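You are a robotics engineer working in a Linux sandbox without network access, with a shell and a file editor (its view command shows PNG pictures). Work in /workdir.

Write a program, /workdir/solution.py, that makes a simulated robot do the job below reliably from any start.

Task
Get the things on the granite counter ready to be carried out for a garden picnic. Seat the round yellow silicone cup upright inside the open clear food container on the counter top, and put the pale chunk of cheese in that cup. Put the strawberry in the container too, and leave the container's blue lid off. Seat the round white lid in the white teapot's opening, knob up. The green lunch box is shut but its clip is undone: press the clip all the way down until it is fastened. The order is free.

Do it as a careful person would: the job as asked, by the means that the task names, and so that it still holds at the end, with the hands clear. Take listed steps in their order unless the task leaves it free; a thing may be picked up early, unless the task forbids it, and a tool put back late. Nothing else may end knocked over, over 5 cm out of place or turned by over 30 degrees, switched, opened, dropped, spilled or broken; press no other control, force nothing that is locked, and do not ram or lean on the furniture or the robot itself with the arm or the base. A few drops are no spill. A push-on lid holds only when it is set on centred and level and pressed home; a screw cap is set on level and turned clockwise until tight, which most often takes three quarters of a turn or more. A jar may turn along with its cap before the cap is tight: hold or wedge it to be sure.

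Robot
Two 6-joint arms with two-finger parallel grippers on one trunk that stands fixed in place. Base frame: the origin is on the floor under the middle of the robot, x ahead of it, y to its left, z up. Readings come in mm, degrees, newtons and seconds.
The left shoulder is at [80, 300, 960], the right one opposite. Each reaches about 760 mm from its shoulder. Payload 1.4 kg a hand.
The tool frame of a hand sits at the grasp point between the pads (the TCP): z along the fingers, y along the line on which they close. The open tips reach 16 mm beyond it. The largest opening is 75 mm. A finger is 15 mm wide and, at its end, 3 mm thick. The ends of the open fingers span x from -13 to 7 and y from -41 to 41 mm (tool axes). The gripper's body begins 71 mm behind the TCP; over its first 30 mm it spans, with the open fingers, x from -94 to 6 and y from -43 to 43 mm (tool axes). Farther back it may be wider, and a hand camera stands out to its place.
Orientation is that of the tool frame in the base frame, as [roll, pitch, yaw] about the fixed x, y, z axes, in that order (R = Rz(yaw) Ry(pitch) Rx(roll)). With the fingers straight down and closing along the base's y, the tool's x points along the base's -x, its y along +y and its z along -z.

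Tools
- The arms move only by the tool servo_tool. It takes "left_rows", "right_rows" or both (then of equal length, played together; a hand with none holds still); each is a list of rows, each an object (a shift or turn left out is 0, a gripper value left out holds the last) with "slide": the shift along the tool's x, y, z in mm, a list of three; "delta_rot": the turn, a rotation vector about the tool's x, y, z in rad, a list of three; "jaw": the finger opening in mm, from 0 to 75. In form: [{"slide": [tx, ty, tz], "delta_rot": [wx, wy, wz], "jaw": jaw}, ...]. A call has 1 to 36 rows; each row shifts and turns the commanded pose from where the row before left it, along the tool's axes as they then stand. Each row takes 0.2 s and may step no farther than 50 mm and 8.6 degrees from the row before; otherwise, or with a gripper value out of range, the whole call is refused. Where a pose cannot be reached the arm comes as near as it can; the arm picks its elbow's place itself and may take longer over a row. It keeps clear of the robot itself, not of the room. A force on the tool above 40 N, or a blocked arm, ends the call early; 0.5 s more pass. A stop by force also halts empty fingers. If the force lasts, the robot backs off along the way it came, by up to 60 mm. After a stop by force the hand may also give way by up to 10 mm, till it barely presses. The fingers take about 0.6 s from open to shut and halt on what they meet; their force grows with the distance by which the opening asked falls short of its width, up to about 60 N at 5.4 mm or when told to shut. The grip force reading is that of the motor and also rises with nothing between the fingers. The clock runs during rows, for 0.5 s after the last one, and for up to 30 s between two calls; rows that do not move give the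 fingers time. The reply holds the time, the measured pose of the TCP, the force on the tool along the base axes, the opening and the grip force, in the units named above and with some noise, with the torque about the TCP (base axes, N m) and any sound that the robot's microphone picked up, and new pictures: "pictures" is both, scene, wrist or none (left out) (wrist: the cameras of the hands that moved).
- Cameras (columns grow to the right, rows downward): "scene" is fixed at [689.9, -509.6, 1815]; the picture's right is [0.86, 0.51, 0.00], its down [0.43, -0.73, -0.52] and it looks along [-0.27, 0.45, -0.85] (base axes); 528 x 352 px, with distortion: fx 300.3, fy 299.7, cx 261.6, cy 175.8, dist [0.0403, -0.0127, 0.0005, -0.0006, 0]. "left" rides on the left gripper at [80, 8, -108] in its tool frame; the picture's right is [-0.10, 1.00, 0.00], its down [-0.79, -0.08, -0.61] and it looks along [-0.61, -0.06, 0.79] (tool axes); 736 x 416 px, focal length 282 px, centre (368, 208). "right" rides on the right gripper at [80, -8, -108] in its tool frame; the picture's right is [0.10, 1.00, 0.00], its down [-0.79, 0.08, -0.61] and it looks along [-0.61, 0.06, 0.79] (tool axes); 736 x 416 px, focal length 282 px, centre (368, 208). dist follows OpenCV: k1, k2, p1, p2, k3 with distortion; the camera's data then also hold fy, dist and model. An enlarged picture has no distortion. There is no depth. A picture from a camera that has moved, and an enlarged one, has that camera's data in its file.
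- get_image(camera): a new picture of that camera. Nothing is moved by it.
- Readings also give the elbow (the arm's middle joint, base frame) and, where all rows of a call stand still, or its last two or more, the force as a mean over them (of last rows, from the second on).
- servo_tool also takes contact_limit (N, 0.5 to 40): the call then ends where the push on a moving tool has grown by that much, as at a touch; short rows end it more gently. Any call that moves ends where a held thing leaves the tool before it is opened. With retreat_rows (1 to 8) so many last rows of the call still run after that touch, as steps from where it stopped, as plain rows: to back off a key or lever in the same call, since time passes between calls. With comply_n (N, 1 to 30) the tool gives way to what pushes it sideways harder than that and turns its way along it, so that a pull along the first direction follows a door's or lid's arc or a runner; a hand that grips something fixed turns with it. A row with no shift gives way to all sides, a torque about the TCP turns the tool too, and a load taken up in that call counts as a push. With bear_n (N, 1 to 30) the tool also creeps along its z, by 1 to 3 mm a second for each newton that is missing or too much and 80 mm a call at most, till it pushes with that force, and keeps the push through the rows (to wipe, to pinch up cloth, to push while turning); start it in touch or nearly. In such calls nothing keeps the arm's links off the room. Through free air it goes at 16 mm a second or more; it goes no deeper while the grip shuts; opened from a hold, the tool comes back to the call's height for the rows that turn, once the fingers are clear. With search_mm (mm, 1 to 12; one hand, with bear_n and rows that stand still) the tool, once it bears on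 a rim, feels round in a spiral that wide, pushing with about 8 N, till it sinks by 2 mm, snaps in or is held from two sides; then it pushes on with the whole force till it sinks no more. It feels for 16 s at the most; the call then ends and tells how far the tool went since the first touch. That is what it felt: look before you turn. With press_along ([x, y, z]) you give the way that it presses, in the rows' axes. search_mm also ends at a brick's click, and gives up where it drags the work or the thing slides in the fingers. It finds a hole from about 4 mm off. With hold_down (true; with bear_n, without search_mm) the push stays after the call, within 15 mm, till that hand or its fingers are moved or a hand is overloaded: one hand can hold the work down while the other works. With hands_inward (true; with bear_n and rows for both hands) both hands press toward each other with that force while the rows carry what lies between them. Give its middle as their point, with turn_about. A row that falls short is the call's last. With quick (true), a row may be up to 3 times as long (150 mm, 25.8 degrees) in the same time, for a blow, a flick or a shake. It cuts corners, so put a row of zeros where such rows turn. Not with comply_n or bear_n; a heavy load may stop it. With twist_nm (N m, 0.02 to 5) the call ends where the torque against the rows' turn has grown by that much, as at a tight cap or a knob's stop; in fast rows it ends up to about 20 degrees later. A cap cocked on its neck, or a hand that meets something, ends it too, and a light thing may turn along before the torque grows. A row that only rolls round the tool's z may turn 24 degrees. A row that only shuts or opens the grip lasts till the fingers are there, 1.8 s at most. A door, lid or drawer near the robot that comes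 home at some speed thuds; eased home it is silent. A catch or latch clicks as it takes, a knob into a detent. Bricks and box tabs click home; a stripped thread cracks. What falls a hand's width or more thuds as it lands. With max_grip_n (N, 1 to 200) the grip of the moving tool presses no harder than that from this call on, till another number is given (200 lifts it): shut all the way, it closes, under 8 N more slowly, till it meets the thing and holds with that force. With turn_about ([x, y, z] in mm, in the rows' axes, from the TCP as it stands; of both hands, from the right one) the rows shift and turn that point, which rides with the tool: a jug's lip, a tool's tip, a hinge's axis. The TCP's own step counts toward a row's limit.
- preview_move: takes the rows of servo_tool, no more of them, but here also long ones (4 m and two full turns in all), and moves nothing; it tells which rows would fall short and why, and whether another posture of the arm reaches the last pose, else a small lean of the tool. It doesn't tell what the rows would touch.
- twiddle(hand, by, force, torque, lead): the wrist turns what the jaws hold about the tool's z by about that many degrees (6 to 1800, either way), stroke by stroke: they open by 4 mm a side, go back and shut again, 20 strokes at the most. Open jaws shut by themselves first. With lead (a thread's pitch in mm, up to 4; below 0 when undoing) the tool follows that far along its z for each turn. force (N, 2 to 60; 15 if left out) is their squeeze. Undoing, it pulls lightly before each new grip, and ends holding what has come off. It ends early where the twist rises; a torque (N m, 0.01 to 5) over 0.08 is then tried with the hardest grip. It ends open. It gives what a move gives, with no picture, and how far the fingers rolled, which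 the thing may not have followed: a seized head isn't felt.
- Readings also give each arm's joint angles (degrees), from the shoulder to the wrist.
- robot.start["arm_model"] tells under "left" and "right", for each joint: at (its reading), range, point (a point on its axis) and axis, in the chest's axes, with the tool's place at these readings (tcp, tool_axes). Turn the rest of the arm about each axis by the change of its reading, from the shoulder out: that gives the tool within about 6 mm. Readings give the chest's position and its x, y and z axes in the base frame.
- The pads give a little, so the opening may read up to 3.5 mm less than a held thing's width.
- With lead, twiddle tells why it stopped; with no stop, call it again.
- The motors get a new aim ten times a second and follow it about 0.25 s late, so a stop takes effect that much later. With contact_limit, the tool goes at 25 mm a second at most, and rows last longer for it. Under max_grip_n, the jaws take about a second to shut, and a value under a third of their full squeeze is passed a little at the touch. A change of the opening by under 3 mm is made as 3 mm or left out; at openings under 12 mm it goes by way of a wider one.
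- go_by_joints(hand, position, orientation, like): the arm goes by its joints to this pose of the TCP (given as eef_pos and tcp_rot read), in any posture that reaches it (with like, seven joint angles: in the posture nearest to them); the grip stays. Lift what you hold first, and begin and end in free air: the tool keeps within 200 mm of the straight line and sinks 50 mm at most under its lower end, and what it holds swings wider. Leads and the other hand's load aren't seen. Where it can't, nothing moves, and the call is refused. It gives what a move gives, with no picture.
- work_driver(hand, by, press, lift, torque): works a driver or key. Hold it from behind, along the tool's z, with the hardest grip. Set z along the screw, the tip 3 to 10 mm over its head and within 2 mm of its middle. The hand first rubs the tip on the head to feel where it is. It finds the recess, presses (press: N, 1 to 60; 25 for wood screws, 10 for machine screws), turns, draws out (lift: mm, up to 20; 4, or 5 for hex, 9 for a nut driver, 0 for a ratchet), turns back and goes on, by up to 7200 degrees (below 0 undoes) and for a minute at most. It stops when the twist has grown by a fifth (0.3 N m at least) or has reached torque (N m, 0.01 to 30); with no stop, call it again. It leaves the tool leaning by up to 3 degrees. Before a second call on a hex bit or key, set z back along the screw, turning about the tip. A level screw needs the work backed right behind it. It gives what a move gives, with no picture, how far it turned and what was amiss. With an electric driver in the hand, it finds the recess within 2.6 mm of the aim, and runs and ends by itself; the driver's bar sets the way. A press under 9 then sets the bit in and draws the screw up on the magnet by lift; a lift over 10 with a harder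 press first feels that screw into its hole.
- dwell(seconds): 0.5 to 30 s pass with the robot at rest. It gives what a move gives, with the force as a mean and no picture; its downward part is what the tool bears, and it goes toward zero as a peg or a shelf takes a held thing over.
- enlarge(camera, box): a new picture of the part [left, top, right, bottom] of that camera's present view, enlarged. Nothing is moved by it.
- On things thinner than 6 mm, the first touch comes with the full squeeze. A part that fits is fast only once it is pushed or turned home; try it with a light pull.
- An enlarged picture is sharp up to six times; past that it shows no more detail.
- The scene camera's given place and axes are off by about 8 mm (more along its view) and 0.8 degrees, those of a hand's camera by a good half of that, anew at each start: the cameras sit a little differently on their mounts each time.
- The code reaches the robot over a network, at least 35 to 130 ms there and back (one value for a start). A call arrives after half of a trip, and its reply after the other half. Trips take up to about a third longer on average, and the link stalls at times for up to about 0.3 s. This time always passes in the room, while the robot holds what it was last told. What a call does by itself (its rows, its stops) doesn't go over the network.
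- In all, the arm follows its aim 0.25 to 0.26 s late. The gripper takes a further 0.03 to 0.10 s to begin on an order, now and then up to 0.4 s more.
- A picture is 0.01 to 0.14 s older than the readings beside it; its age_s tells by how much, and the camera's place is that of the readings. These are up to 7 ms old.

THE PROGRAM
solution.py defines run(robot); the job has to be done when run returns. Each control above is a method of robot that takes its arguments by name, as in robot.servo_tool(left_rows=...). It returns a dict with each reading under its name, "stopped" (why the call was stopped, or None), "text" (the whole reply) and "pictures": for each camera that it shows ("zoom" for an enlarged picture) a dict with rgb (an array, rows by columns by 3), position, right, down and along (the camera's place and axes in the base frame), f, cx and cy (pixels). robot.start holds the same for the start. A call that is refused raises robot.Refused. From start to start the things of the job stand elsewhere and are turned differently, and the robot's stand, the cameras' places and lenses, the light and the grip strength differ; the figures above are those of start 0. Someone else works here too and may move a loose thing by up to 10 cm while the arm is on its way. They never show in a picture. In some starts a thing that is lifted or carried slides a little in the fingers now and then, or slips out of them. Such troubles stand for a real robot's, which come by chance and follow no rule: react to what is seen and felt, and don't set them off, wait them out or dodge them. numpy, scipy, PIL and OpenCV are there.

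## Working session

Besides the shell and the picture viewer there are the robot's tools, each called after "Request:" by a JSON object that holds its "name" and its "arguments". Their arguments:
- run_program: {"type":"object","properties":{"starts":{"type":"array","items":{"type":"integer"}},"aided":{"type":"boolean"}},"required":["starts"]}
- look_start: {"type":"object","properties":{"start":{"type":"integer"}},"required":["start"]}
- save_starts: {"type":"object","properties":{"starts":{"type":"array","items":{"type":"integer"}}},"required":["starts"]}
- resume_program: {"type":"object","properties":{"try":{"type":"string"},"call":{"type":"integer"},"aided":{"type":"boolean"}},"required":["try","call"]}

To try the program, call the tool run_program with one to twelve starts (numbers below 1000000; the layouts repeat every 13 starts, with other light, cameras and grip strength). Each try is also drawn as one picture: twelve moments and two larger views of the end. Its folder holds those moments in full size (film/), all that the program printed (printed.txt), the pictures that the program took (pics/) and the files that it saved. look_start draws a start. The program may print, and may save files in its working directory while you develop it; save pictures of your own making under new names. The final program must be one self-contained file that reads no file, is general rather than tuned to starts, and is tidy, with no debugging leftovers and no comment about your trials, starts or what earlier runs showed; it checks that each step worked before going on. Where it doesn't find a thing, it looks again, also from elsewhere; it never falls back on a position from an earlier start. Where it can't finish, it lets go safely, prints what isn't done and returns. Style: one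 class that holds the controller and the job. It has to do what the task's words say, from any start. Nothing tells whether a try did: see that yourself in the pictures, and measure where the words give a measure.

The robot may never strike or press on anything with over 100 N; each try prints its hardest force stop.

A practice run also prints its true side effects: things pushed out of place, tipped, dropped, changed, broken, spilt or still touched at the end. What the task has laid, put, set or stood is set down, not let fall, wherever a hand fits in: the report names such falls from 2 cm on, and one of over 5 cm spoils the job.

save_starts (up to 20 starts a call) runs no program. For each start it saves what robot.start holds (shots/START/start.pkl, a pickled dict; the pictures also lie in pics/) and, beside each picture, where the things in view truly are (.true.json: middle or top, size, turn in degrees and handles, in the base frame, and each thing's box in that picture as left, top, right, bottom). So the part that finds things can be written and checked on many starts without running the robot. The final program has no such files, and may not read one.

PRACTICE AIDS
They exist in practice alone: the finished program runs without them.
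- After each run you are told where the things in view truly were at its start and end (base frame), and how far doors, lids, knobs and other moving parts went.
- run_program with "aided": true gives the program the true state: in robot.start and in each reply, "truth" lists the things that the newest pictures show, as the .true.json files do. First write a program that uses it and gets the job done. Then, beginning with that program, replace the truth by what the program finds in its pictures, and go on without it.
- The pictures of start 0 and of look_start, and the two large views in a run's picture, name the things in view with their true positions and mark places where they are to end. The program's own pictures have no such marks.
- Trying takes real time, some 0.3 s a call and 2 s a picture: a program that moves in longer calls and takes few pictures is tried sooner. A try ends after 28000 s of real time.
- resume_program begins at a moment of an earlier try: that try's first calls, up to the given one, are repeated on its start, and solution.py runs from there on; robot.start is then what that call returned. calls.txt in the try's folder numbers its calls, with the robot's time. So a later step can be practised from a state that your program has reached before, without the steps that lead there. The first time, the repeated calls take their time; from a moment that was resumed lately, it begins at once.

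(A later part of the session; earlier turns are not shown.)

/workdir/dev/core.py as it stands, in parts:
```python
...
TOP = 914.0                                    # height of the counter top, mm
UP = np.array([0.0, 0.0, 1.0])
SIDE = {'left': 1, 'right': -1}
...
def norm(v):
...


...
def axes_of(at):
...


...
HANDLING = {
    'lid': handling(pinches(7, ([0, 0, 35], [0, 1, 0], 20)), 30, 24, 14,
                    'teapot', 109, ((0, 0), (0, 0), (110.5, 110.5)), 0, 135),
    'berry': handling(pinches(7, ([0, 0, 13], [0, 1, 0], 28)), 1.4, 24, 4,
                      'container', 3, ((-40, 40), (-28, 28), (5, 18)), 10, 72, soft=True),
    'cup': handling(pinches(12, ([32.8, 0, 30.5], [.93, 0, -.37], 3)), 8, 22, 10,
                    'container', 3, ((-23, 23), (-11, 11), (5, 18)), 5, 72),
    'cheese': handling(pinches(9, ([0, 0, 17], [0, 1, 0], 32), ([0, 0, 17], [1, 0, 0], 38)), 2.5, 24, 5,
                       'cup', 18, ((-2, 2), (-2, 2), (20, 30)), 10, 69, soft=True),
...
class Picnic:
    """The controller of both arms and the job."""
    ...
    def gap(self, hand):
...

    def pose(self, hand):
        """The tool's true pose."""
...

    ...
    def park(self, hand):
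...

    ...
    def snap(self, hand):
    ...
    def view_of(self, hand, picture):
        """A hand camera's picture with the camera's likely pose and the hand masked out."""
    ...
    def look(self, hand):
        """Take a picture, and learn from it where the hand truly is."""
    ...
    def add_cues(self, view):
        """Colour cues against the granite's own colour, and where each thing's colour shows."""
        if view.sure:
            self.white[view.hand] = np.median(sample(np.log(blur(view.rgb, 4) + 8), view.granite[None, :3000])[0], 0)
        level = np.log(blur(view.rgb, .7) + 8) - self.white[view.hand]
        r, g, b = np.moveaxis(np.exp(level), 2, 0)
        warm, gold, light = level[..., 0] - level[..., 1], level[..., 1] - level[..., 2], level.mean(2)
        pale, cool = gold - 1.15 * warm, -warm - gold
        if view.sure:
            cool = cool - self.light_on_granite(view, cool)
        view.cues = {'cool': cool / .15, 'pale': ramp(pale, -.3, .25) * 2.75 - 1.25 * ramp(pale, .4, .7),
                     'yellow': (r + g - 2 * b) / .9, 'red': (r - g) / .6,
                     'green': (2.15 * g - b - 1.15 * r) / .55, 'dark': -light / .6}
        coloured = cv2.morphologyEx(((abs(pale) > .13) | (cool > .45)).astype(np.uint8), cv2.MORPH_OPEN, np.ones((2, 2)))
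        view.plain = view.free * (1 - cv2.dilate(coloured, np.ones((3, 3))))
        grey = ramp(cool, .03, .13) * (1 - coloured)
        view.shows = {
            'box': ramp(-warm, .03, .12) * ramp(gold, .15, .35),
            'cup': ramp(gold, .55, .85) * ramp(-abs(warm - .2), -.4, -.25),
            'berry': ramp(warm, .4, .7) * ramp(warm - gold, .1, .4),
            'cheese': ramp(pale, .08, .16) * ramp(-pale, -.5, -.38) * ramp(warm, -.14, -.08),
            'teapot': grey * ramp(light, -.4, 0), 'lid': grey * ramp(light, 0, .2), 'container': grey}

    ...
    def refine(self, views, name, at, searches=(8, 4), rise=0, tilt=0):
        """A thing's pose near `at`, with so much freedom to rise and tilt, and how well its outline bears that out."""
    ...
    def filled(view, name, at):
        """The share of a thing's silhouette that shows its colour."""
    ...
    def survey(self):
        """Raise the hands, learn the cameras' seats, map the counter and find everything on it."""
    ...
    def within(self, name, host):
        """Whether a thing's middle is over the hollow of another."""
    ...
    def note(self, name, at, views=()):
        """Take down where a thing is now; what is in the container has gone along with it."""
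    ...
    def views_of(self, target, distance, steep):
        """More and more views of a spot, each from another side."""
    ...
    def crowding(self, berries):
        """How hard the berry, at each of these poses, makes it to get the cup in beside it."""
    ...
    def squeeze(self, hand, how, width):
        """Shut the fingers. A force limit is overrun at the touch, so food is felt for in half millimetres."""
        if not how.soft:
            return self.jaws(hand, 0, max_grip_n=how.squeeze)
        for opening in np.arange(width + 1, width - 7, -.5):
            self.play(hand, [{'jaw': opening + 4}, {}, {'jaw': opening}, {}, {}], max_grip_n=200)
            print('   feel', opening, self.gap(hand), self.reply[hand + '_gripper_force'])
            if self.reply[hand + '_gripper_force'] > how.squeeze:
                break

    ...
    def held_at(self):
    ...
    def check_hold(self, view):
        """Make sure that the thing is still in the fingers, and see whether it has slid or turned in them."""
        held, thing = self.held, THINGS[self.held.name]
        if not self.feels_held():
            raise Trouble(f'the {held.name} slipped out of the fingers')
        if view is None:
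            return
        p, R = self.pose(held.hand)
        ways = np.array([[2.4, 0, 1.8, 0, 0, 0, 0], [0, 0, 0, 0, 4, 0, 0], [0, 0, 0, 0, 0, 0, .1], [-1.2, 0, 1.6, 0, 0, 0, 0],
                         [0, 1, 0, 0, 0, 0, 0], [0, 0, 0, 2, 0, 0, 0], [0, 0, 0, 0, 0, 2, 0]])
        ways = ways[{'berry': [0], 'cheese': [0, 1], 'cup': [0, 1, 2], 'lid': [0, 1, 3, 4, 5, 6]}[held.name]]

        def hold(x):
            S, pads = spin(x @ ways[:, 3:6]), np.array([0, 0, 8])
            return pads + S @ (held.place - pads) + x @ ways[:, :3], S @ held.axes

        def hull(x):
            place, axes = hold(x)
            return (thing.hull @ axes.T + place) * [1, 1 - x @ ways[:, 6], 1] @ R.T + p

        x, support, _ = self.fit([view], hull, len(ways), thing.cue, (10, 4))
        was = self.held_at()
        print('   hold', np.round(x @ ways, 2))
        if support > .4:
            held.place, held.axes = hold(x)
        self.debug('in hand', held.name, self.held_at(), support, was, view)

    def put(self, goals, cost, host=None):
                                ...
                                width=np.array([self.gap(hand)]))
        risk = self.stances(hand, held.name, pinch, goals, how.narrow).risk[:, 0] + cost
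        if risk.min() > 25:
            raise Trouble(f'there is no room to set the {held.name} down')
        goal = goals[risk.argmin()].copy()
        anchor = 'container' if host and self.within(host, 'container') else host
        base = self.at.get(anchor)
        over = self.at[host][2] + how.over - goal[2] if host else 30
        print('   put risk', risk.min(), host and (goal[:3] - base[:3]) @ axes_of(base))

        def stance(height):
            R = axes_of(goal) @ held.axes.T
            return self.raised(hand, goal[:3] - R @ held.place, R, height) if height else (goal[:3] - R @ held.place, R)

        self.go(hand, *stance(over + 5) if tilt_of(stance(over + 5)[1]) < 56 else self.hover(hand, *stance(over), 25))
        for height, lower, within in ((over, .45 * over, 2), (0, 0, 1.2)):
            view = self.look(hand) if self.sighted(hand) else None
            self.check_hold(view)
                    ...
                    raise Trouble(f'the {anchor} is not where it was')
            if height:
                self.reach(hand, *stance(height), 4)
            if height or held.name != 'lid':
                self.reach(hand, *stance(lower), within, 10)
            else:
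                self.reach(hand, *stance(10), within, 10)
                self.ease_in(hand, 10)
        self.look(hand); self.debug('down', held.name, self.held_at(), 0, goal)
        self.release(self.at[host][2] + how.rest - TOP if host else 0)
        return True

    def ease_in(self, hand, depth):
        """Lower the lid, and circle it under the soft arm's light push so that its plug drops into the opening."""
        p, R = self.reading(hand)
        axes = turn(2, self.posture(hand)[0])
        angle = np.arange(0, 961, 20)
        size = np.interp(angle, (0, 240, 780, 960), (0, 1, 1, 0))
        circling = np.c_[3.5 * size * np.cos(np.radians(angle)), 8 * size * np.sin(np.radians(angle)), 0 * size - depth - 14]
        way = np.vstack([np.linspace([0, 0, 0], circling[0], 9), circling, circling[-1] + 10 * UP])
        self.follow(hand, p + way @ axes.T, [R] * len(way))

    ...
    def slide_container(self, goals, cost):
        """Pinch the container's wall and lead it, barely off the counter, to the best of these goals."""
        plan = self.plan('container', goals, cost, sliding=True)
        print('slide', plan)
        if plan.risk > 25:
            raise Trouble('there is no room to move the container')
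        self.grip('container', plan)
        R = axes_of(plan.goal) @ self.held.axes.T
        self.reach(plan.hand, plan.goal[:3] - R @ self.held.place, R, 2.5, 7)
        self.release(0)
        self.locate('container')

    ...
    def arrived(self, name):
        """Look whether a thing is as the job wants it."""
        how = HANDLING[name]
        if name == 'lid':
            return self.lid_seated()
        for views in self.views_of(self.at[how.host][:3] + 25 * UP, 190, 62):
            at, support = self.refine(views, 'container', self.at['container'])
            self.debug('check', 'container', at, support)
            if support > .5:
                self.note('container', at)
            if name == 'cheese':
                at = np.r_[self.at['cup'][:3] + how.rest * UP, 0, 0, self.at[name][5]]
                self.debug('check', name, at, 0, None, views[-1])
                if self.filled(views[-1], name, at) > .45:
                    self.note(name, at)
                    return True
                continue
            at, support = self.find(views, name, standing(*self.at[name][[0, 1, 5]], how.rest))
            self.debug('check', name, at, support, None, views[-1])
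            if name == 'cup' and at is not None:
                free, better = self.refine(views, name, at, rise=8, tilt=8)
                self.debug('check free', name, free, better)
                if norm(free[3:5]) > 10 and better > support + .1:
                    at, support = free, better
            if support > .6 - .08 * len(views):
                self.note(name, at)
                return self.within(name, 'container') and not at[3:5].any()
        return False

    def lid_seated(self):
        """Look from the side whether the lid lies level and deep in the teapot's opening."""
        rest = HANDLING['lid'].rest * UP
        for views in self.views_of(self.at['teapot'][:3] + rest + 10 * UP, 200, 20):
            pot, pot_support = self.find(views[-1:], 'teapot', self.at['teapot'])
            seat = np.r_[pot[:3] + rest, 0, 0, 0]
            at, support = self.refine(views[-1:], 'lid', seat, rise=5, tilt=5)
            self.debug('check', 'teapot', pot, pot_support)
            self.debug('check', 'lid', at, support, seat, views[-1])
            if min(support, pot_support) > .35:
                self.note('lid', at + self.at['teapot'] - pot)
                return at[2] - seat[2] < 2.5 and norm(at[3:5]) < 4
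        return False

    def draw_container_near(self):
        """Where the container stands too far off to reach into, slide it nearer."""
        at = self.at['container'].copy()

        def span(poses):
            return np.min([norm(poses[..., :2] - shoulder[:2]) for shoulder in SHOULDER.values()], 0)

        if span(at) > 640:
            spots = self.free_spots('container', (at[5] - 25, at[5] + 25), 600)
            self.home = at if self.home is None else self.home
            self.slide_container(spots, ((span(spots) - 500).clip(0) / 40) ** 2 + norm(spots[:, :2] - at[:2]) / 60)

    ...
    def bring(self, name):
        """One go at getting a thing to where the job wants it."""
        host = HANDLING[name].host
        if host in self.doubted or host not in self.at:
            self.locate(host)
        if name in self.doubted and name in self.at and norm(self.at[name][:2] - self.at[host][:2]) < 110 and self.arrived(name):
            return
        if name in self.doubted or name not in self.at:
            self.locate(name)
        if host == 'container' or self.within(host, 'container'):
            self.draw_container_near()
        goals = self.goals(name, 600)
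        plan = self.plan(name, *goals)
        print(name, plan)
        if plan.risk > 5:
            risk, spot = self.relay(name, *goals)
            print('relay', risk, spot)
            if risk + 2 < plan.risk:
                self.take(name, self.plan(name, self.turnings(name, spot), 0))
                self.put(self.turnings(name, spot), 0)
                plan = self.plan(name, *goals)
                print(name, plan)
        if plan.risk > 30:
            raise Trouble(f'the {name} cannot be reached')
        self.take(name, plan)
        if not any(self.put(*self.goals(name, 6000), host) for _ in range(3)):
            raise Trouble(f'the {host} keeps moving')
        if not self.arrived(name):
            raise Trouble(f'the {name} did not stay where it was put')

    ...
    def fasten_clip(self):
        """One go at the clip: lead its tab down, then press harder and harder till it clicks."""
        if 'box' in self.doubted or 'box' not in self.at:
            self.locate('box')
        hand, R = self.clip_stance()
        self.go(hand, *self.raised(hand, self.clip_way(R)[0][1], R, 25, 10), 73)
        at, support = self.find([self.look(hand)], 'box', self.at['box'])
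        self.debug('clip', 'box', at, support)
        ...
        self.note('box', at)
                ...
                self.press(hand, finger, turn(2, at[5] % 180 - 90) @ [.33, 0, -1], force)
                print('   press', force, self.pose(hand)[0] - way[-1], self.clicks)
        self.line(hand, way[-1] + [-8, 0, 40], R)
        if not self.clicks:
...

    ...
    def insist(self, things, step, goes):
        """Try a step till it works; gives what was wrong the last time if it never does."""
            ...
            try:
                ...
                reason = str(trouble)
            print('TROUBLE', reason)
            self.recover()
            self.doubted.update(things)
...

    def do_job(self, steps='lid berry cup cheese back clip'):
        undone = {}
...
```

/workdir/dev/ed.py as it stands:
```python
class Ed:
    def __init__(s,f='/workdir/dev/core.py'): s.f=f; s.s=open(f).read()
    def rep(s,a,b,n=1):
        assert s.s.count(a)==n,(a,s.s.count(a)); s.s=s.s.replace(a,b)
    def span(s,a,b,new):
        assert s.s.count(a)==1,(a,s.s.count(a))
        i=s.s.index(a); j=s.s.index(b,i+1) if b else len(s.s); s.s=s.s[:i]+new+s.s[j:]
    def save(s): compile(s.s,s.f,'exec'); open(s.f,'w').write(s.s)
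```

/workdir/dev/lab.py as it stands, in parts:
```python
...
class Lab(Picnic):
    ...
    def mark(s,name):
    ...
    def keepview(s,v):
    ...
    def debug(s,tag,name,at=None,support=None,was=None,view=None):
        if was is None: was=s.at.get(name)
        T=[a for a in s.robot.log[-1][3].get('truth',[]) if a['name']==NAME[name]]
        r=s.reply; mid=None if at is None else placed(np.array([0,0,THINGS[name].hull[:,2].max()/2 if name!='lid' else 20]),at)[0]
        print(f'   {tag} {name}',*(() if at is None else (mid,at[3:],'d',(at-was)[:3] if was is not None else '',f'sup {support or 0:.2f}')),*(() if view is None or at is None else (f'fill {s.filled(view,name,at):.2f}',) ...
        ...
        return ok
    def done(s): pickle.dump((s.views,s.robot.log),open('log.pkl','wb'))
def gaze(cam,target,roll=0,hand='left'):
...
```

View /workdir/dev/t.png

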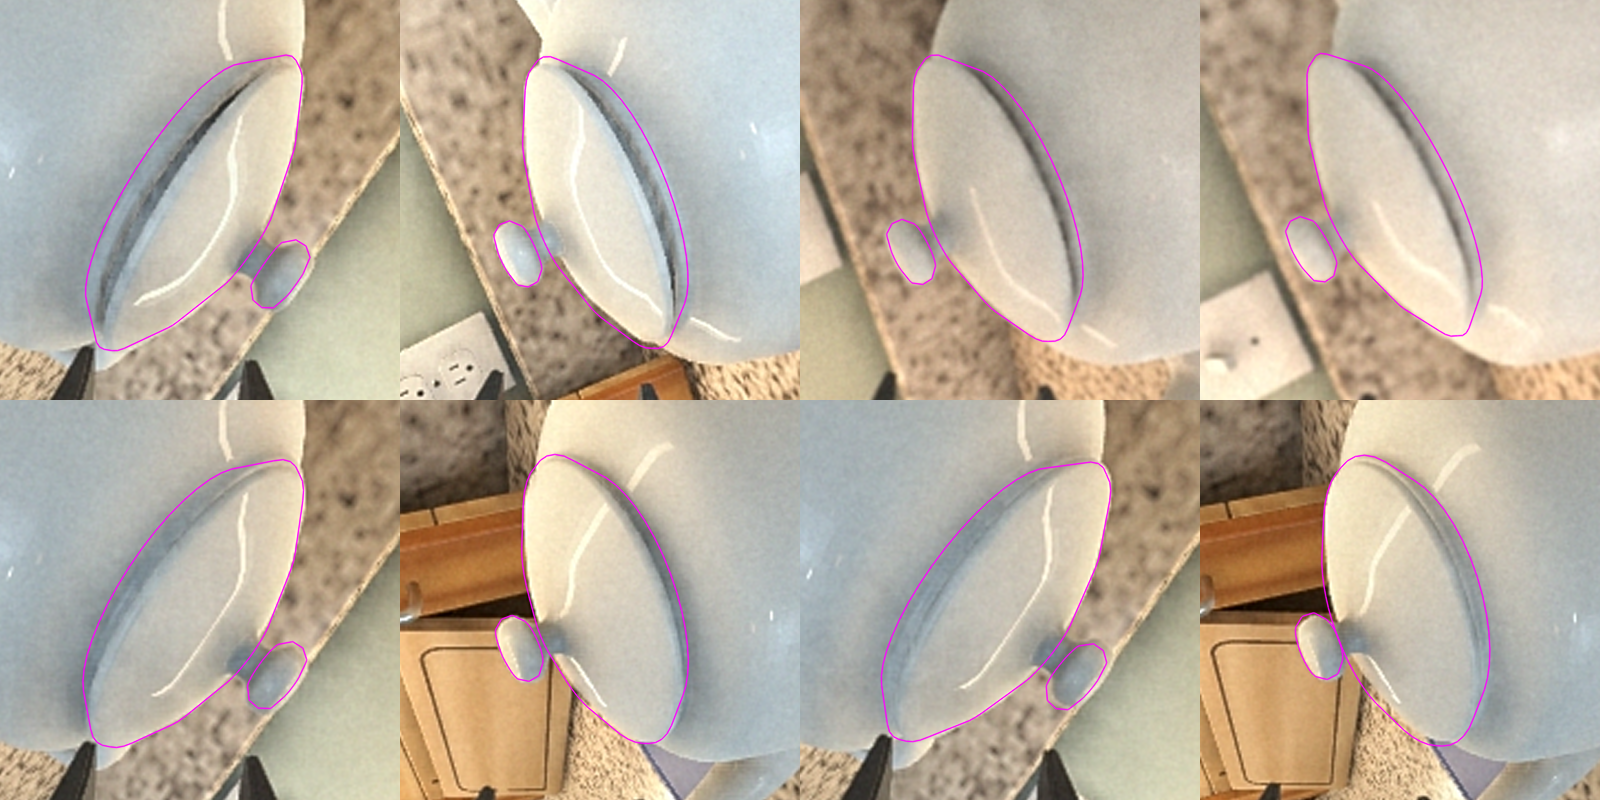

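```bash
cd /workdir/dev && python3 - <<'E'
from ed import Ed
e=Ed('core.py')
e.rep("3.5 * size * np.cos(np.radians(angle)), 8 * size * np.sin(np.radians(angle)), 0 * size - depth - 14]","4.5 * size * np.cos(np.radians(angle)), 8.5 * size * np.sin(np.radians(angle)), 0 * size - depth - 20]")
e.rep("circling[-1] + 10 * UP])","circling[-1] + 12 * UP])")
e.span("    def lid_seated(self):","    def draw_container_near",'''    def lid_seated(self):
        """Look from two or three sides whether the lid lies level and deep in the teapot's opening."""
        pot = self.at['teapot']
        seat = np.r_[pot[:3] + HANDLING['lid'].rest * UP, 0, 0, 0]
        for views in self.views_of(seat[:3] + 10 * UP, 200, 20):
            seen, support = self.refine(views[-1:], 'teapot', pot, rise=5)
            self.debug('check', 'teapot', seen, support)
            if support > .35:
                views[-1].p = views[-1].p + pot[:3] - seen[:3]
            if len(views) > 1:
                at, support = self.refine(views, 'lid', seat, (6, 4), rise=3, tilt=5)
                self.debug('check', 'lid', at, support, seat, views[-1])
                if support > .3 and abs(at[2] - seat[2]) < 3.5 and norm(at[3:5]) < 1 + .9 * len(views):
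                    self.note('lid', seat)
                    return True
        if support > .3 and at[2] > seat[2] - 4:
            self.note('lid', at)
        return False

''')
e.rep('''            if support > .6 - .08 * len(views):
                self.note(name, at)
                return self.within(name, 'container') and not at[3:5].any()
        return False
''','''            if support > .6 - .08 * len(views) or name == 'berry' and support > .2 and self.filled(views[-1], name, at) > .6:
                self.note(name, at)
                if not self.within(name, 'container'):
                    at[2] = TOP
                    return False
                return not at[3:5].any() and (name != 'berry' or self.crowding(at[None]) < 20)
        return False
''')
e.rep("            print('   feel', opening, self.gap(hand), self.reply[hand + '_gripper_force'])\n","")
e.rep("        was = self.held_at()\n        print('   hold', np.round(x @ ways, 2))\n","        was = self.held_at(); print('   hold', np.round(x @ ways, 2))  #dev\n")
e.rep("host and (goal[:3] - base[:3]) @ axes_of(base))\n","host and (goal[:3] - base[:3]) @ axes_of(base))  #dev\n")
e.rep("self.debug('down', held.name, self.held_at(), 0, goal)\n","self.debug('down', held.name, self.held_at(), 0, goal)\n")
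e.rep("        self.look(hand); self.debug('down'","        self.debug('down'")
e.rep("print('slide', plan)\n","print('slide', plan)  #dev\n")
e.rep("print(name, plan)\n","print(name, plan)  #dev\n",2)
e.rep("print('relay', risk, spot)\n","print('relay', risk, spot)  #dev\n")
e.rep("self.pose(hand)[0] - way[-1], self.clicks)\n","self.pose(hand)[0] - way[-1], self.clicks)  #dev\n")
e.rep("            print('TROUBLE', reason)\n","            print('TROUBLE', reason)  #dev\n")
e.rep("[0, 1, 0], 32), ([0, 0, 17], [1, 0, 0], 38)), 2.5,","[0, 1, 0], 32), ([0, 0, 17], [1, 0, 0], 38)), 1.8,")
e.rep(""",
                     'green': (2.15 * g - b - 1.15 * r) / .55, 'dark': -light / .6}""",""",
                     'green': (2.15 * g - b - 1.15 * r) / .55}""")
e.span("    def do_job(self",None,'''    def do_job(self):
        try:
            self.survey()
        except (Trouble, self.robot.Refused) as trouble:
            print(f'Nothing is done: {trouble}.')
            return
        self.mark('surveyed'); print({k: a[[0, 1, 5]] for k, a in self.at.items()})
        undone = {}
        for name in ('lid', 'berry', 'cup', 'cheese'):
            host = HANDLING[name].host
            undone[f'the {name} is not in the {host}'] = self.insist((name, host), lambda: self.bring(name), 6)
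            self.mark(name)
        undone['the container is not back in its place'] = self.insist(('container',), self.return_container, 3)
        self.clicks = 0
        undone['the clip is not fastened'] = self.insist(('box',), self.fasten_clip, 4)
        for hand in SIDE:
            undone[f'the {hand} hand is not clear'] = self.insist((), lambda: self.park(hand), 2)
        for what, why in undone.items():
            if why:
                print(f'Not done: {what} ({why}).')


def run(robot):
    Picnic(robot).do_job()
''')
e.save()
e=Ed('lab.py')
e.rep("""        if was is None: was=s.at.get(name)
""","""        if was is None: was=s.at.get(name)
        if tag=='down' and 'truth' in s.robot.start: s.keepview(s.view_of(s.held.hand,s.snap(s.held.hand)))
""")
e.rep("    def done(s):","""    def survey(s):
        if not s.at: super().survey()
    def done(s):""")
e.save()
E
cat > full_wrapper.py <<'E'
import sys
sys.path.insert(0,'/workdir/dev')
from lab import *
def run(robot):
    c=Lab(robot); t=time.process_time()
    try: c.do_job()
    except BaseException:
        import traceback; traceback.print_exc(file=sys.stdout); raise
    finally: c.done(); print('END calls',c.robot.n,'cpu',int(time.process_time()-t))
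E
cat > make.py <<'E'
"""core.py -> solution.py without the development lines"""
L=[l for l in open('/workdir/dev/core.py') if not (l.rstrip().endswith('#dev') or l.lstrip().startswith(('self.debug(','self.mark(')))]
s=''.join(L); compile(s,'s','exec'); assert 'debug' not in s and '#dev' not in s
open('/workdir/solution.py','w').write(s); print(len(L),'lines; longest',max(map(len,L)))
E
python3 make.py; cat dig.py; cp full_wrapper.py ../solution.py
```

```text
1461 lines; longest 141
import sys,re
for run in sys.argv[1:]:
    print('==',run); n=''; feel=[]
    for l in open(f'/workdir/runs/{run}/printed.txt'):
        l=l.rstrip(); m=re.match(r' \[(\d+)\] look (\w)\w+ (\w+).*tilt (\d+)',l)
        if m: n=f'[{m[1]}{m[2]} t{m[4]}{"" if m[3]!="False" else " UNSURE"}]'; continue
        if l.startswith('   feel'): feel.append(l.split()[-1]); continue
        l=re.sub(r'np\.\w+\(([^)]*)\)',r'\1',l); l=re.sub(r'(\.\d)\d{3,}',r'\1',l); l=re.sub(r'\s+',' ',l).replace('[ ','[').replace('namespace','').replace('array','')
        w=l.split()
        if not w or w[0] in('hold','mark','clip') or l.startswith("{'box"): continue
        s=re.search(r'sup ([\d.]+)',l); d=re.search(r' d \[([^\]]*)\]',l); sup=float(s[1]) if s else 1; dd=max(abs(float(x)) for x in d[1].split()) if d else 0
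        if w[0] in('take','in','host','locate') and sup>.45 and dd<3.5: continue
        if w[:2]==['check','container'] and dd<3 and sup>.5 or w[:2]==['check','free'] and sup>.6: continue
        if w[0]=='shut': l+=' feel '+' '.join(feel); feel=[]
        print(n if w[0] in('take','in','host','locate','check','down') else ' ',l[:175])
```

Request:
{"name": "run_program", "arguments": {"starts": [12,3,2,5], "aided": true}}

```text
start 12: the program ran to its end; ended at 647 s after 394 calls; force stops 0; side effects: teapot was pushed out of place; picture: runs/040_start12/film.png
truly, at the start (base frame, mm): muffin cup middle [577.0, 188.0, 930.0], turned 142.0 degrees; food container middle [726.0, -9.0, 943.0], turned -11.0 degrees; parmesan chunk middle [602.0, 15.0, 927.0], turned 77.0 degrees; strawberry middle [629.0, 105.0, 928.0], turned -16.0 degrees; teapot lid middle [570.0, -153.0, 934.0], turned 100.0 degrees; teapot middle [721.0, -330.0, 973.0], turned 4.0 degrees; lunch box clip middle [639.0, 319.0, 976.0], turned to 90.0 degrees (shut 0.0, open 90.0); dishwasher start button middle [526.0, -275.0, 835.0], slid to -0.0 (shut 0.0, open 3.0); lunch box middle [726.0, 319.0, 936.0], turned -90.0 degrees; lunch box lid middle [727.0, 321.0, 982.0], turned to -0.0 degrees (shut 0.0, open 105.0); narrow cabinet drawer middle [731.0, 437.0, 775.0], slid to 0.0 (shut 0.0, open 400.0)
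truly, at the end (base frame, mm): muffin cup middle [722.0, -7.0, 934.0], turned 82.0 degrees; food container middle [703.0, 4.0, 943.0], turned -27.0 degrees; parmesan chunk middle [723.0, -7.0, 948.0], turned 75.0 degrees; strawberry middle [677.0, 22.0, 932.0], turned -129.0 degrees; teapot lid middle [785.0, -360.0, 1044.0], turned 45.0 degrees; teapot middle [783.0, -361.0, 973.0], turned -18.0 degrees; lunch box clip middle [654.0, 319.0, 949.0], turned to 0.0 degrees (shut 0.0, open 90.0); dishwasher start button middle [526.0, -275.0, 835.0], slid to -0.0 (shut 0.0, open 3.0); lunch box lid middle [731.0, 321.0, 982.0], turned to -0.0 degrees (shut 0.0, open 105.0); lunch box middle [730.0, 319.0, 936.0], turned -90.0 degrees
truly, parts that move: lunch box clip turns from 0 (shut) to 90 (open) degrees: 90 at the start, -0 to 90 on the way, 0 at the end; dishwasher start button slides from 0 (shut) to 3 (open) mm: -0 at the start, -0 to -0 on the way, -0 at the end; lunch box lid turns from 0 (shut) to 105 (open) degrees: -0 at the start, -0 to -0 on the way, -0 at the end; narrow cabinet drawer slides from 0 (shut) to 400 (open) mm: 0 at the start, 0 to 0 on the way, 0 at the end; garbage disposal switch turns from -24 (shut) to 24 (open) degrees: -24 at the start, -24 to -24 on the way, -24 at the end; dishwasher door turns from 0 (shut) to 88 (open) degrees: 0 at the start, 0 to 0 on the way, 0 at the end
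 1.  0. ] sup 0.84 fill 0.67 gap 37.8 3.0 TRUE [ 586. -167.  943.] -16.0 0
 [359] look right 189 moved [0.1 0.3 0.6] at [ 610.1 -171.7  983.7] tilt 55
   hold [-0.2  0.  -0.2  0.  -1.   0.   0. ]
   in hand cheese [ 613.8 -172.3  977. ] [ 0.1  6.2 82.5] d [0. 0. 0.] sup 0.37 fill 0.90 gap 37.8 2.1 TRUE [ 613. -172.  977.] 83.0 9
   host container [ 588.8 -167.1  942.8] [  0.    0.  162.5] d [1.  1.4 0. ] sup 0.75 fill 0.30 gap 37.8 2.1 TRUE [ 586. -167.  943.] -16.0 0
   down cheese [ 612.4 -173.2  956.1] [-0.2  7.4 82.6] d [-0.6 -0.5 -1.1] sup 0.00 gap 37.8 2.7 TRUE [ 611. -172.  956.] 83.0 11
 [367] look right 354 moved [-0.   0.6  0.1] at [ 587.  -186.3 1028.1] tilt 29
   check container [ 587.7 -167.5  942.8] [  0.    0.  163.9] d [-0.1  1.1  0. ] sup 0.86 TRUE [ 586. -167.  943.] -16.0 0
   check cheese [ 610.3 -171.7  948. ] [ 0.   0.  82.5] d [-0.3  0.4  0. ] sup 0.00 fill 0.94 TRUE [ 610. -172.  949.] 87.0 13
mark cheese call 367
slide namespace(risk=np.float64(14.043950230965375), hand='left', pinch=np.int64(204), yaw=np.float64(163.93993049605078), goal=array([714.6,   3.7, 916. ,   0. ,   0. , 159.5]))
 [370] look left 316 moved [ 0.7 -0.4  1.4] at [ 539.6  -82.9 1050.7] tilt 53
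   take container [ 588.2 -167.4  942.8] [  0.    0.  163.1] d [0.5 0.1 0. ] sup 0.87 fill 0.78 TRUE [ 586. -167.  943.] -16.0 0
 [373] look left 274 moved [0.9 0.8 0. ] at [ 579.4 -108.9  986.2] tilt 59
   take container [ 588.8 -168.3  942.8] [  0.    0.  163.3] d [ 0.6 -0.9  0. ] sup 0.68 fill 0.98 TRUE [ 586. -167.  943.] -16.0 0
 [376] look left 160 moved [0.1 0.1 0.3] at [ 578.  -113.8  968.3] tilt 60
   take container [ 588.8 -168.   942.8] [  0.    0.  164.4] d [-0.   0.3  0. ] sup 0.61 fill 0.97 TRUE [ 586. -167.  943.] -16.0 0
   shut container gap 3.8 20.9 TRUE [ 581. -168.  944.] -22.0 1
 [384] look left 251 moved [ 0.8 -2.1 -0.1] at [ 632.5   43.4 1047.8] tilt 44
   locate container [705.2   3.2 942.8] [  0.    0.  154.7] d [-8.5 -2.   0. ] sup 0.86 TRUE [703.   4. 943.] -27.0 0
 [386] look left 168 moved [ 0.9 -1.1  0.4] at [ 655.6  312.5 1068.1] tilt 42
   clip box [734.  318.6 950.6] [ 0.   0.  89.7] d [-0.2 -0.3  0. ] sup 0.78 TRUE [726. 319. 936.] -90.0 0
   press 27 [ 3.   0.4 -0.7] 0
 [392] !! stopped in row 10 (left hand): the arm was blocked (hand on something outside); the commanded pose is now the measured one [-11.8  -1.2  -0.2]
   press 32 [ 4.4  2.3 -2. ] 1
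Not done: the lid is not in the teapot (the teapot was not found).
END calls 394 cpu 95

start 3: the program ran to its end; ended at 867 s after 583 calls; force stops 0; side effects: strawberry broken; picture: runs/040_start3/film.png
truly, at the start (base frame, mm): muffin cup middle [531.0, 244.0, 930.0], turned -18.0 degrees; food container middle [662.0, 124.0, 943.0], turned 115.0 degrees; parmesan chunk middle [520.0, 51.0, 927.0], turned -31.0 degrees; strawberry middle [467.0, 134.0, 928.0], turned 0.0 degrees; teapot lid middle [419.0, -221.0, 934.0], turned -2.0 degrees; teapot middle [679.0, -236.0, 973.0], turned -53.0 degrees; lunch box clip middle [591.0, 360.0, 976.0], turned to 90.0 degrees (shut 0.0, open 90.0); dishwasher start button middle [326.0, -275.0, 835.0], slid to -0.0 (shut 0.0, open 3.0); narrow cabinet drawer middle [531.0, 437.0, 775.0], slid to 0.0 (shut 0.0, open 400.0); lunch box lid middle [679.0, 362.0, 982.0], turned to -0.0 degrees (shut 0.0, open 105.0); lunch box middle [678.0, 360.0, 936.0], turned -90.0 degrees
truly, at the end (base frame, mm): muffin cup middle [678.0, 98.0, 934.0], turned 3.0 degrees; food container middle [667.0, 110.0, 943.0], turned 122.0 degrees; parmesan chunk middle [678.0, 99.0, 950.0], turned -26.0 degrees; strawberry middle [498.0, 152.0, 928.0], turned 5.0 degrees; teapot lid middle [680.0, -239.0, 1044.0], turned -3.0 degrees; teapot middle [679.0, -236.0, 973.0], turned -53.0 degrees; lunch box clip middle [610.0, 361.0, 949.0], turned to 0.0 degrees (shut 0.0, open 90.0); lunch box lid middle [687.0, 362.0, 982.0], turned to -0.0 degrees (shut 0.0, open 105.0); lunch box middle [686.0, 360.0, 936.0], turned -90.0 degrees
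truly, parts that move: lunch box clip turns from 0 (shut) to 90 (open) degrees: 90 at the start, -0 to 90 on the way, 0 at the end; dishwasher start button slides from 0 (shut) to 3 (open) mm: -0 at the start, -0 to -0 on the way, -0 at the end; narrow cabinet drawer slides from 0 (shut) to 400 (open) mm: 0 at the start, 0 to 0 on the way, 0 at the end; lunch box lid turns from 0 (shut) to 105 (open) degrees: -0 at the start, -0 to -0 on the way, -0 at the end; sink tip-out front turns from 0 (shut) to 38 (open) degrees: -0 at the start, -0 to -0 on the way, -0 at the end; garbage disposal switch turns from -24 (shut) to 24 (open) degrees: -24 at the start, -24 to -24 on the way, -24 at the end
5
   take cheese [515.9  49.  927. ] [  0.    0.  148.3] d [-0.   0.1  0. ] sup 0.87 fill 0.97 TRUE [520.  51. 927.] -31.0 0
 [550] look left 406 moved [ 0.8 -0.4  0.7] at [510.3  51.5 956.8] tilt 44
   take cheese [516.4  48.7 927. ] [  0.    0.  148.5] d [ 0.6 -0.4  0. ] sup 0.85 fill 0.94 TRUE [520.  51. 927.] -31.0 0
 [553] look left 209 moved [ 0.   0.1 -0.8] at [511.4  50.9 936.7] tilt 45
   take cheese [516.7  48.5 927. ] [  0.    0.  148.3] d [ 0.3 -0.2  0. ] sup 0.75 fill 0.91 TRUE [520.  51. 927.] -31.0 0
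   shut cheese gap 31.8 2.6 TRUE [520.  50. 927.] -31.0 0
 [560] look left 356 moved [-0.5 -0.6 -0.4] at [510.7  51.7 961.6] tilt 44
   hold [-1.4  0.  -1.1  0.  -0.2  0.   0. ]
   in hand cheese [515.7  48.7 953.6] [  0.5   0.7 148.8] d [ 0.3 -0.2  1.8] sup 0.82 fill 0.89 gap 31.8 2.1 TRUE [519.  51. 953.] -31.0 1
   put risk 1.829217544897804 [-17.4  -3.1  27.3]
 [562] look left 283 moved [-0.   0.5 -0.2] at [ 667.    99.5 1020.3] tilt 54
   hold [0.2 0.  0.1 0.  0.8 0.  0. ]
   in hand cheese [ 673.1   95.9 1013.2] [ -7.5  -5.5 153.6] d [-0.2  0.1 -0.3] sup 0.65 fill 0.86 gap 31.8 2.3 TRUE [ 674.   98. 1012.] -26.0 10
   host container [667.1 108.5 942.8] [  0.    0.  120.2] d [2.3 1.  0. ] sup 0.84 fill 0.64 gap 31.8 2.3 TRUE [667. 110. 943.] 122.0 0
 [566] look left 269 moved [ 0.3 -0.4 -1.4] at [670.1  99.1 977.5] tilt 51
   hold [-4.1  0.  -3.   0.   1.1  0.   0. ]
   in hand cheese [676.2  95.8 975.1] [ -5.9  -2.2 153.3] d [0.  0.4 5. ] sup 0.46 fill 0.83 gap 31.8 1.9 TRUE [677.  98. 969.] -26.0 8
   host container [663.2 108.2 942.8] [  0.    0.  124.7] d [-1.6  0.7  0. ] sup 0.72 fill 0.94 gap 31.8 1.9 TRUE [667. 110. 943.] 122.0 0
   down cheese [676.8  96.2 955.3] [ -6.8  -5.  153.4] d [1.1 0.1 1.1] sup 0.00 gap 31.8 2.1 TRUE [678.  97. 950.] -26.0 9
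 [574] look left 301 moved [0.2 0.2 0.5] at [ 627.4  149.2 1036. ] tilt 42
   check container [664.3 107.4 942.8] [  0.    0.  121.3] d [-0.5 -0.1  0. ] sup 0.61 TRUE [667. 110. 943.] 122.0 0
   check cheese [676.3  95.3 948. ] [  0.    0.  151.8] d [-0.8  1.   0. ] sup 0.00 fill 0.58 TRUE [678.  99. 950.] -26.0 11
mark cheese call 574
 [576] look left 193 moved [-0.5 -1.1  0.4] at [ 600.8  355.1 1067.5] tilt 39
   clip box [685.7 364.8 950.6] [ 0.   0.  89.7] d [3.2 4.8 0. ] sup 0.58 TRUE [678. 360. 936.] -90.0 0
 [581] !! None ['heard: click'] [-2.9 -0.6  1.9]
   press 27 [4.1 1.7 0.7] 1
Not done: the berry is not in the container (the berry is not where it was).
END calls 583 cpu 154

start 2: the program ran to its end; ended at 289 s after 167 calls; force stops 0; side effects: none; picture: runs/040_start2/film.png
truly, at the start (base frame, mm): muffin cup middle [481.0, 166.0, 930.0], turned -85.0 degrees; food container middle [579.0, -34.0, 943.0], turned 7.0 degrees; parmesan chunk middle [436.0, -98.0, 927.0], turned -79.0 degrees; strawberry middle [559.0, 67.0, 928.0], turned 6.0 degrees; teapot lid middle [467.0, -288.0, 934.0], turned 110.0 degrees; teapot middle [752.0, -237.0, 973.0], turned 20.0 degrees; lunch box clip middle [539.0, 264.0, 976.0], turned to 90.0 degrees (shut 0.0, open 90.0); dishwasher start button middle [426.0, -475.0, 835.0], slid to -0.0 (shut 0.0, open 3.0); lunch box middle [626.0, 264.0, 936.0], turned -90.0 degrees; lunch box lid middle [627.0, 266.0, 982.0], turned to -0.0 degrees (shut 0.0, open 105.0); narrow cabinet drawer middle [631.0, 237.0, 775.0], slid to 0.0 (shut 0.0, open 400.0); dishwasher door middle [455.0, -272.0, 489.0], turned to 0.0 degrees (shut 0.0, open 88.0)
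truly, at the end (base frame, mm): muffin cup middle [602.0, -38.0, 934.0], turned -130.0 degrees; food container middle [579.0, -34.0, 943.0], turned 7.0 degrees; parmesan chunk middle [602.0, -38.0, 947.0], turned -84.0 degrees; strawberry middle [547.0, -32.0, 932.0], turned -18.0 degrees; teapot lid middle [754.0, -235.0, 1043.0], turned 133.0 degrees; teapot middle [752.0, -237.0, 973.0], turned 20.0 degrees; lunch box clip middle [551.0, 264.0, 949.0], turned to 0.0 degrees (shut 0.0, open 90.0); dishwasher start button middle [426.0, -475.0, 835.0], slid to -0.0 (shut 0.0, open 3.0); lunch box lid middle [628.0, 266.0, 982.0], turned to -0.0 degrees (shut 0.0, open 105.0); lunch box middle [627.0, 264.0, 936.0], turned -90.0 degrees
truly, parts that move: lunch box clip turns from 0 (shut) to 90 (open) degrees: 90 at the start, -0 to 90 on the way, 0 at the end; dishwasher start button slides from 0 (shut) to 3 (open) mm: -0 at the start, -0 to -0 on the way, -0 at the end; lunch box lid turns from 0 (shut) to 105 (open) degrees: -0 at the start, -0 to -0 on the way, -0 at the end; narrow cabinet drawer slides from 0 (shut) to 400 (open) mm: 0 at the start, 0 to 0 on the way, 0 at the end; dishwasher door turns from 0 (shut) to 88 (open) degrees: 0 at the start, 0 to 0 on the way, 0 at the end; toaster cancel button slides from 0 (shut) to 3 (open) mm: -0 at the start, -0 to -0 on the way, -0 at the end; garbage disposal switch turns from -24 (shut) to 24 (open) degrees: -24 at the start, -24 to -24 on the way, -24 at the end
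21.6 -100.  1017.1] tilt 44
   take cheese [ 438.5 -100.6  927. ] [  0.    0.  101.3] d [-0. -0.  0.] sup 0.84 fill 0.93 TRUE [436. -98. 927.] -79.0 0
 [128] look right 357 moved [-0.4  0.8  0.3] at [ 433.7 -101.7  959.7] tilt 45
   take cheese [ 438.3 -100.6  927. ] [  0.    0.  101.6] d [-0.2 -0.   0. ] sup 0.75 fill 0.83 TRUE [436. -98. 927.] -79.0 0
 [131] look right 117 moved [ 0.1 -0.1  0.1] at [ 433.5 -102.4  937.9] tilt 44
   take cheese [ 434.7 -104.3  927. ] [ 0.   0.  87.7] d [-3.5 -3.6  0. ] sup 0.76 fill 0.84 TRUE [436. -98. 927.] -79.0 0
   shut cheese gap 37.7 2.2 TRUE [ 435. -104.  927.] -92.0 0
 [139] look right 429 moved [ 0.4 -0.9 -0.7] at [ 429.3 -104.9  966.2] tilt 44
   hold [-0.4  0.  -0.3  0.   0.9  0.   0. ]
   in hand cheese [ 435.6 -105.2  959.4] [ 0.   1.1 87.4] d [-0.2  0.   0.5] sup 0.51 fill 0.79 gap 37.7 2.5 TRUE [ 435. -103.  958.] -92.0 0
   put risk 1.6443500307494303 [23.3 -6.6 32.2]
 [141] look right 216 moved [-0.3  0.6  0.3] at [ 595.7  -41.9 1022.1] tilt 49
   hold [ 0.1  0.   0.1  0.  -0.1  0.   0. ]
   in hand cheese [ 602.5  -40.7 1015.7] [  0.9  -4.5 100.3] d [ 0.   0.  -0.1] sup 0.61 fill 0.76 gap 37.7 2.4 TRUE [ 602.  -38. 1015.] -79.0 5
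   host container [633.9  54.4 942.8] [ 0.   0.  36.5] d [52.6 89.7  0. ] sup 0.11 fill 0.54 gap 37.7 2.4 TRUE [579. -34. 943.] 7.0 0
 [149] look right 176 moved [-0.   0.2 -1. ] at [597.  -40.8 979.9] tilt 48
   hold [ 0.7  0.   0.5  0.  -0.4  0.   0. ]
   in hand cheese [603.6 -39.6 972.5] [  0.   -3.1 100.9] d [ 0.  -0.  -0.8] sup 0.62 fill 0.84 gap 37.7 2.3 TRUE [603. -37. 972.] -78.0 3
   host container [582.2 -36.5 942.8] [0.  0.  4.2] d [ 0.8 -1.2  0. ] sup 0.84 fill 0.73 gap 37.7 2.3 TRUE [579. -34. 943.] 7.0 0
   down cheese [604.8 -39.3 959.4] [  0.   -3.2 100.9] d [ 0.3 -0.2  0.2] sup 0.00 gap 37.7 2.1 TRUE [604. -36. 960.] -78.0 4
 [157] look left 226 moved [-1.3 -2.2  0.1] at [ 552.1  -23.5 1019.6] tilt 34
   check container [581.4 -35.5 942.8] [0.  0.  7.4] d [ 0.1 -0.2  0. ] sup 0.72 TRUE [579. -34. 943.] 7.0 0
   check cheese [603.7 -40.2 948. ] [  0.    0.  101.4] d [-1.9 -0.9  0. ] sup 0.00 fill 0.92 TRUE [602. -38. 947.] -84.0 16
mark cheese call 157
 [159] look left 190 moved [-0.   1.3 -0.8] at [ 555.5  263.9 1057.2] tilt 38
   clip box [631.3 262.5 950.6] [ 0.   0.  90.3] d [-0.1  0.4  0. ] sup 0.67 TRUE [626. 264. 936.] -90.0 0
   press 27 [ 2.4 -0.3 -0.9] 0
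 [165] !! None ['heard: click'] [2.3 0.1 2.1]
   press 32 [ 3.  -1.1 -0.9] 1
END calls 167 cpu 43

start 5: the program ran to its end; ended at 665 s after 407 calls; force stops 0; side effects: strawberry broken; picture: runs/040_start5/film.png
truly, at the start (base frame, mm): muffin cup middle [650.0, 190.0, 930.0], turned 46.0 degrees; food container middle [616.0, 47.0, 943.0], turned -161.0 degrees; parmesan chunk middle [454.0, 131.0, 927.0], turned -176.0 degrees; strawberry middle [453.0, 232.0, 928.0], turned -64.0 degrees; teapot lid middle [507.0, -127.0, 934.0], turned -154.0 degrees; teapot middle [650.0, -166.0, 973.0], turned -90.0 degrees; lunch box clip middle [539.0, 370.0, 976.0], turned to 90.0 degrees (shut 0.0, open 90.0); dishwasher start button middle [426.0, -325.0, 835.0], slid to -0.0 (shut 0.0, open 3.0); lunch box middle [626.0, 370.0, 936.0], turned -90.0 degrees; lunch box lid middle [627.0, 372.0, 982.0], turned to -0.0 degrees (shut 0.0, open 105.0); narrow cabinet drawer middle [631.0, 387.0, 775.0], slid to 0.0 (shut 0.0, open 400.0)
truly, at the end (base frame, mm): muffin cup middle [646.0, 58.0, 939.0], turned 12.0 degrees; food container middle [618.0, 46.0, 943.0], turned -161.0 degrees; parmesan chunk middle [642.0, 57.0, 951.0], turned 145.0 degrees; strawberry middle [608.0, 19.0, 932.0], turned -105.0 degrees; teapot lid middle [531.0, -172.0, 934.0], turned -155.0 degrees; teapot middle [650.0, -166.0, 973.0], turned -90.0 degrees; lunch box clip middle [551.0, 370.0, 949.0], turned to -0.0 degrees (shut 0.0, open 90.0); dishwasher start button middle [426.0, -325.0, 835.0], slid to -0.0 (shut 0.0, open 3.0); lunch box lid middle [628.0, 372.0, 982.0], turned to -0.0 degrees (shut 0.0, open 105.0); lunch box middle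 [627.0, 370.0, 936.0], turned -90.0 degrees; narrow cabinet drawer middle [631.0, 387.0, 775.0], slid to 0.0 (shut 0.0, open 400.0)
truly, parts that move: lunch box clip turns from 0 (shut) to 90 (open) degrees: 90 at the start, -0 to 90 on the way, -0 at the end; dishwasher start button slides from 0 (shut) to 3 (open) mm: -0 at the start, -0 to -0 on the way, -0 at the end; lunch box lid turns from 0 (shut) to 105 (open) degrees: -0 at the start, -0 to -0 on the way, -0 at the end; narrow cabinet drawer slides from 0 (shut) to 400 (open) mm: 0 at the start, 0 to 0 on the way, 0 at the end; garbage disposal switch turns from -24 (shut) to 24 (open) degrees: -24 at the start, -24 to -24 on the way, -24 at the end; toaster cancel button slides from 0 (shut) to 3 (open) mm: -0 at the start, -0 to -0 on the way, -0 at the end
at [ 443.6  129.  1007.4] tilt 44
   take cheese [453.1 129.2 927. ] [0.  0.  3.8] d [0.6 0.2 0. ] sup 0.88 fill 0.93 TRUE [454. 131. 927.] -176.0 0
 [371] look left 413 moved [-0.6 -1.4  0.7] at [446.8 126.9 960. ] tilt 45
   take cheese [453.4 129.1 927. ] [0.  0.  4.2] d [ 0.4 -0.   0. ] sup 0.75 fill 0.76 TRUE [454. 131. 927.] -176.0 0
 [374] look left 161 moved [ 0.4 -0.4 -0.3] at [448.8 127.  936.9] tilt 44
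   take cheese [454.  129.1 927. ] [0.  0.  3.9] d [ 0.5 -0.1  0. ] sup 0.68 fill 0.19 TRUE [454. 131. 927.] -176.0 0
   shut cheese gap 32.0 3.3 TRUE [454. 130. 927.] -176.0 0
 [381] look left 386 moved [ 0.   1.  -0.1] at [449.4 128.2 966.8] tilt 44
   hold [-2.3  0.  -1.8  0.   0.9  0.   0. ]
   in hand cheese [455.1 128.6 959.9] [-0.3  0.8  3.8] d [0.1 0.  2.9] sup 0.79 fill 0.87 gap 32.0 2.9 TRUE [455. 130. 960.] -176.0 0
   put risk 1.6187527269405837 [25.3  1.6 29.3]
 [383] look left 198 moved [-0.3 -0.7 -0.1] at [ 632.5   56.1 1025.4] tilt 52
   hold [0.2 0.  0.1 0.  1.  0.  0. ]
   in hand cheese [ 638.4   53.2 1019. ] [  1.7  -7.8 -32.7] d [-0.2  0.2 -0.3] sup 0.59 fill 0.89 gap 32.0 3.3 TRUE [ 638.   55. 1019.] 147.0 9
   host container [615.6  44.7 942.8] [ 0.   0.  18.5] d [ 0.2 -0.2  0. ] sup 0.84 fill 0.27 gap 32.0 3.3 TRUE [617.  47. 943.] -161.0 0
 [388] look left 162 moved [ 0.  -0.2 -0.2] at [632.3  57.1 979.7] tilt 48
   hold [0.4 0.  0.3 0.  8.3 0.  0. ]
   in hand cheese [637.6  54.5 972.3] [  7.6   2.9 -33. ] d [-1.8  1.2 -0.5] sup 0.41 fill 0.88 gap 32.0 2.9 TRUE [637.  56. 973.] 147.0 6
   host container [617.   43.5 942.8] [ 0.   0.  22.3] d [ 1.5 -1.4  0. ] sup 0.66 fill 0.83 gap 32.0 2.9 TRUE [617.  47. 943.] -161.0 0
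   down cheese [638.2  54.1 958.6] [  3.2  -4.9 -33. ] d [0.4 0.1 2.4] sup 0.00 gap 32.0 3.4 TRUE [638.  56. 959.] 146.0 14
 [398] look left 246 moved [ 0.  -0.9 -0.9] at [ 559.6   62.3 1041. ] tilt 38
   check container [616.5  44.3 942.8] [ 0.   0.  17.3] d [ 1.  -0.6  0. ] sup 0.65 TRUE [618.  46. 943.] -161.0 0
   check cheese [638.7  53.2 948. ] [  0.    0.  -34.6] d [-1.9 -0.3  0. ] sup 0.00 fill 0.88 TRUE [642.  57. 951.] 145.0 13
mark cheese call 398
 [400] look left 222 moved [ 0.6  0.2 -0.2] at [ 549.9  371.5 1067.9] tilt 39
   clip box [628.7 368.7 950.6] [ 0.  0. 90.] d [0.1 0.1 0. ] sup 0.67 TRUE [626. 370. 936.] -90.0 0
 [405] !! None ['heard: click'] [-3.1  0.1  1.2]
   press 27 [ 2.   0.2 -0.9] 1
Not done: the lid is not in the teapot (the teapot is not where it was).
END calls 407 cpu 107
```

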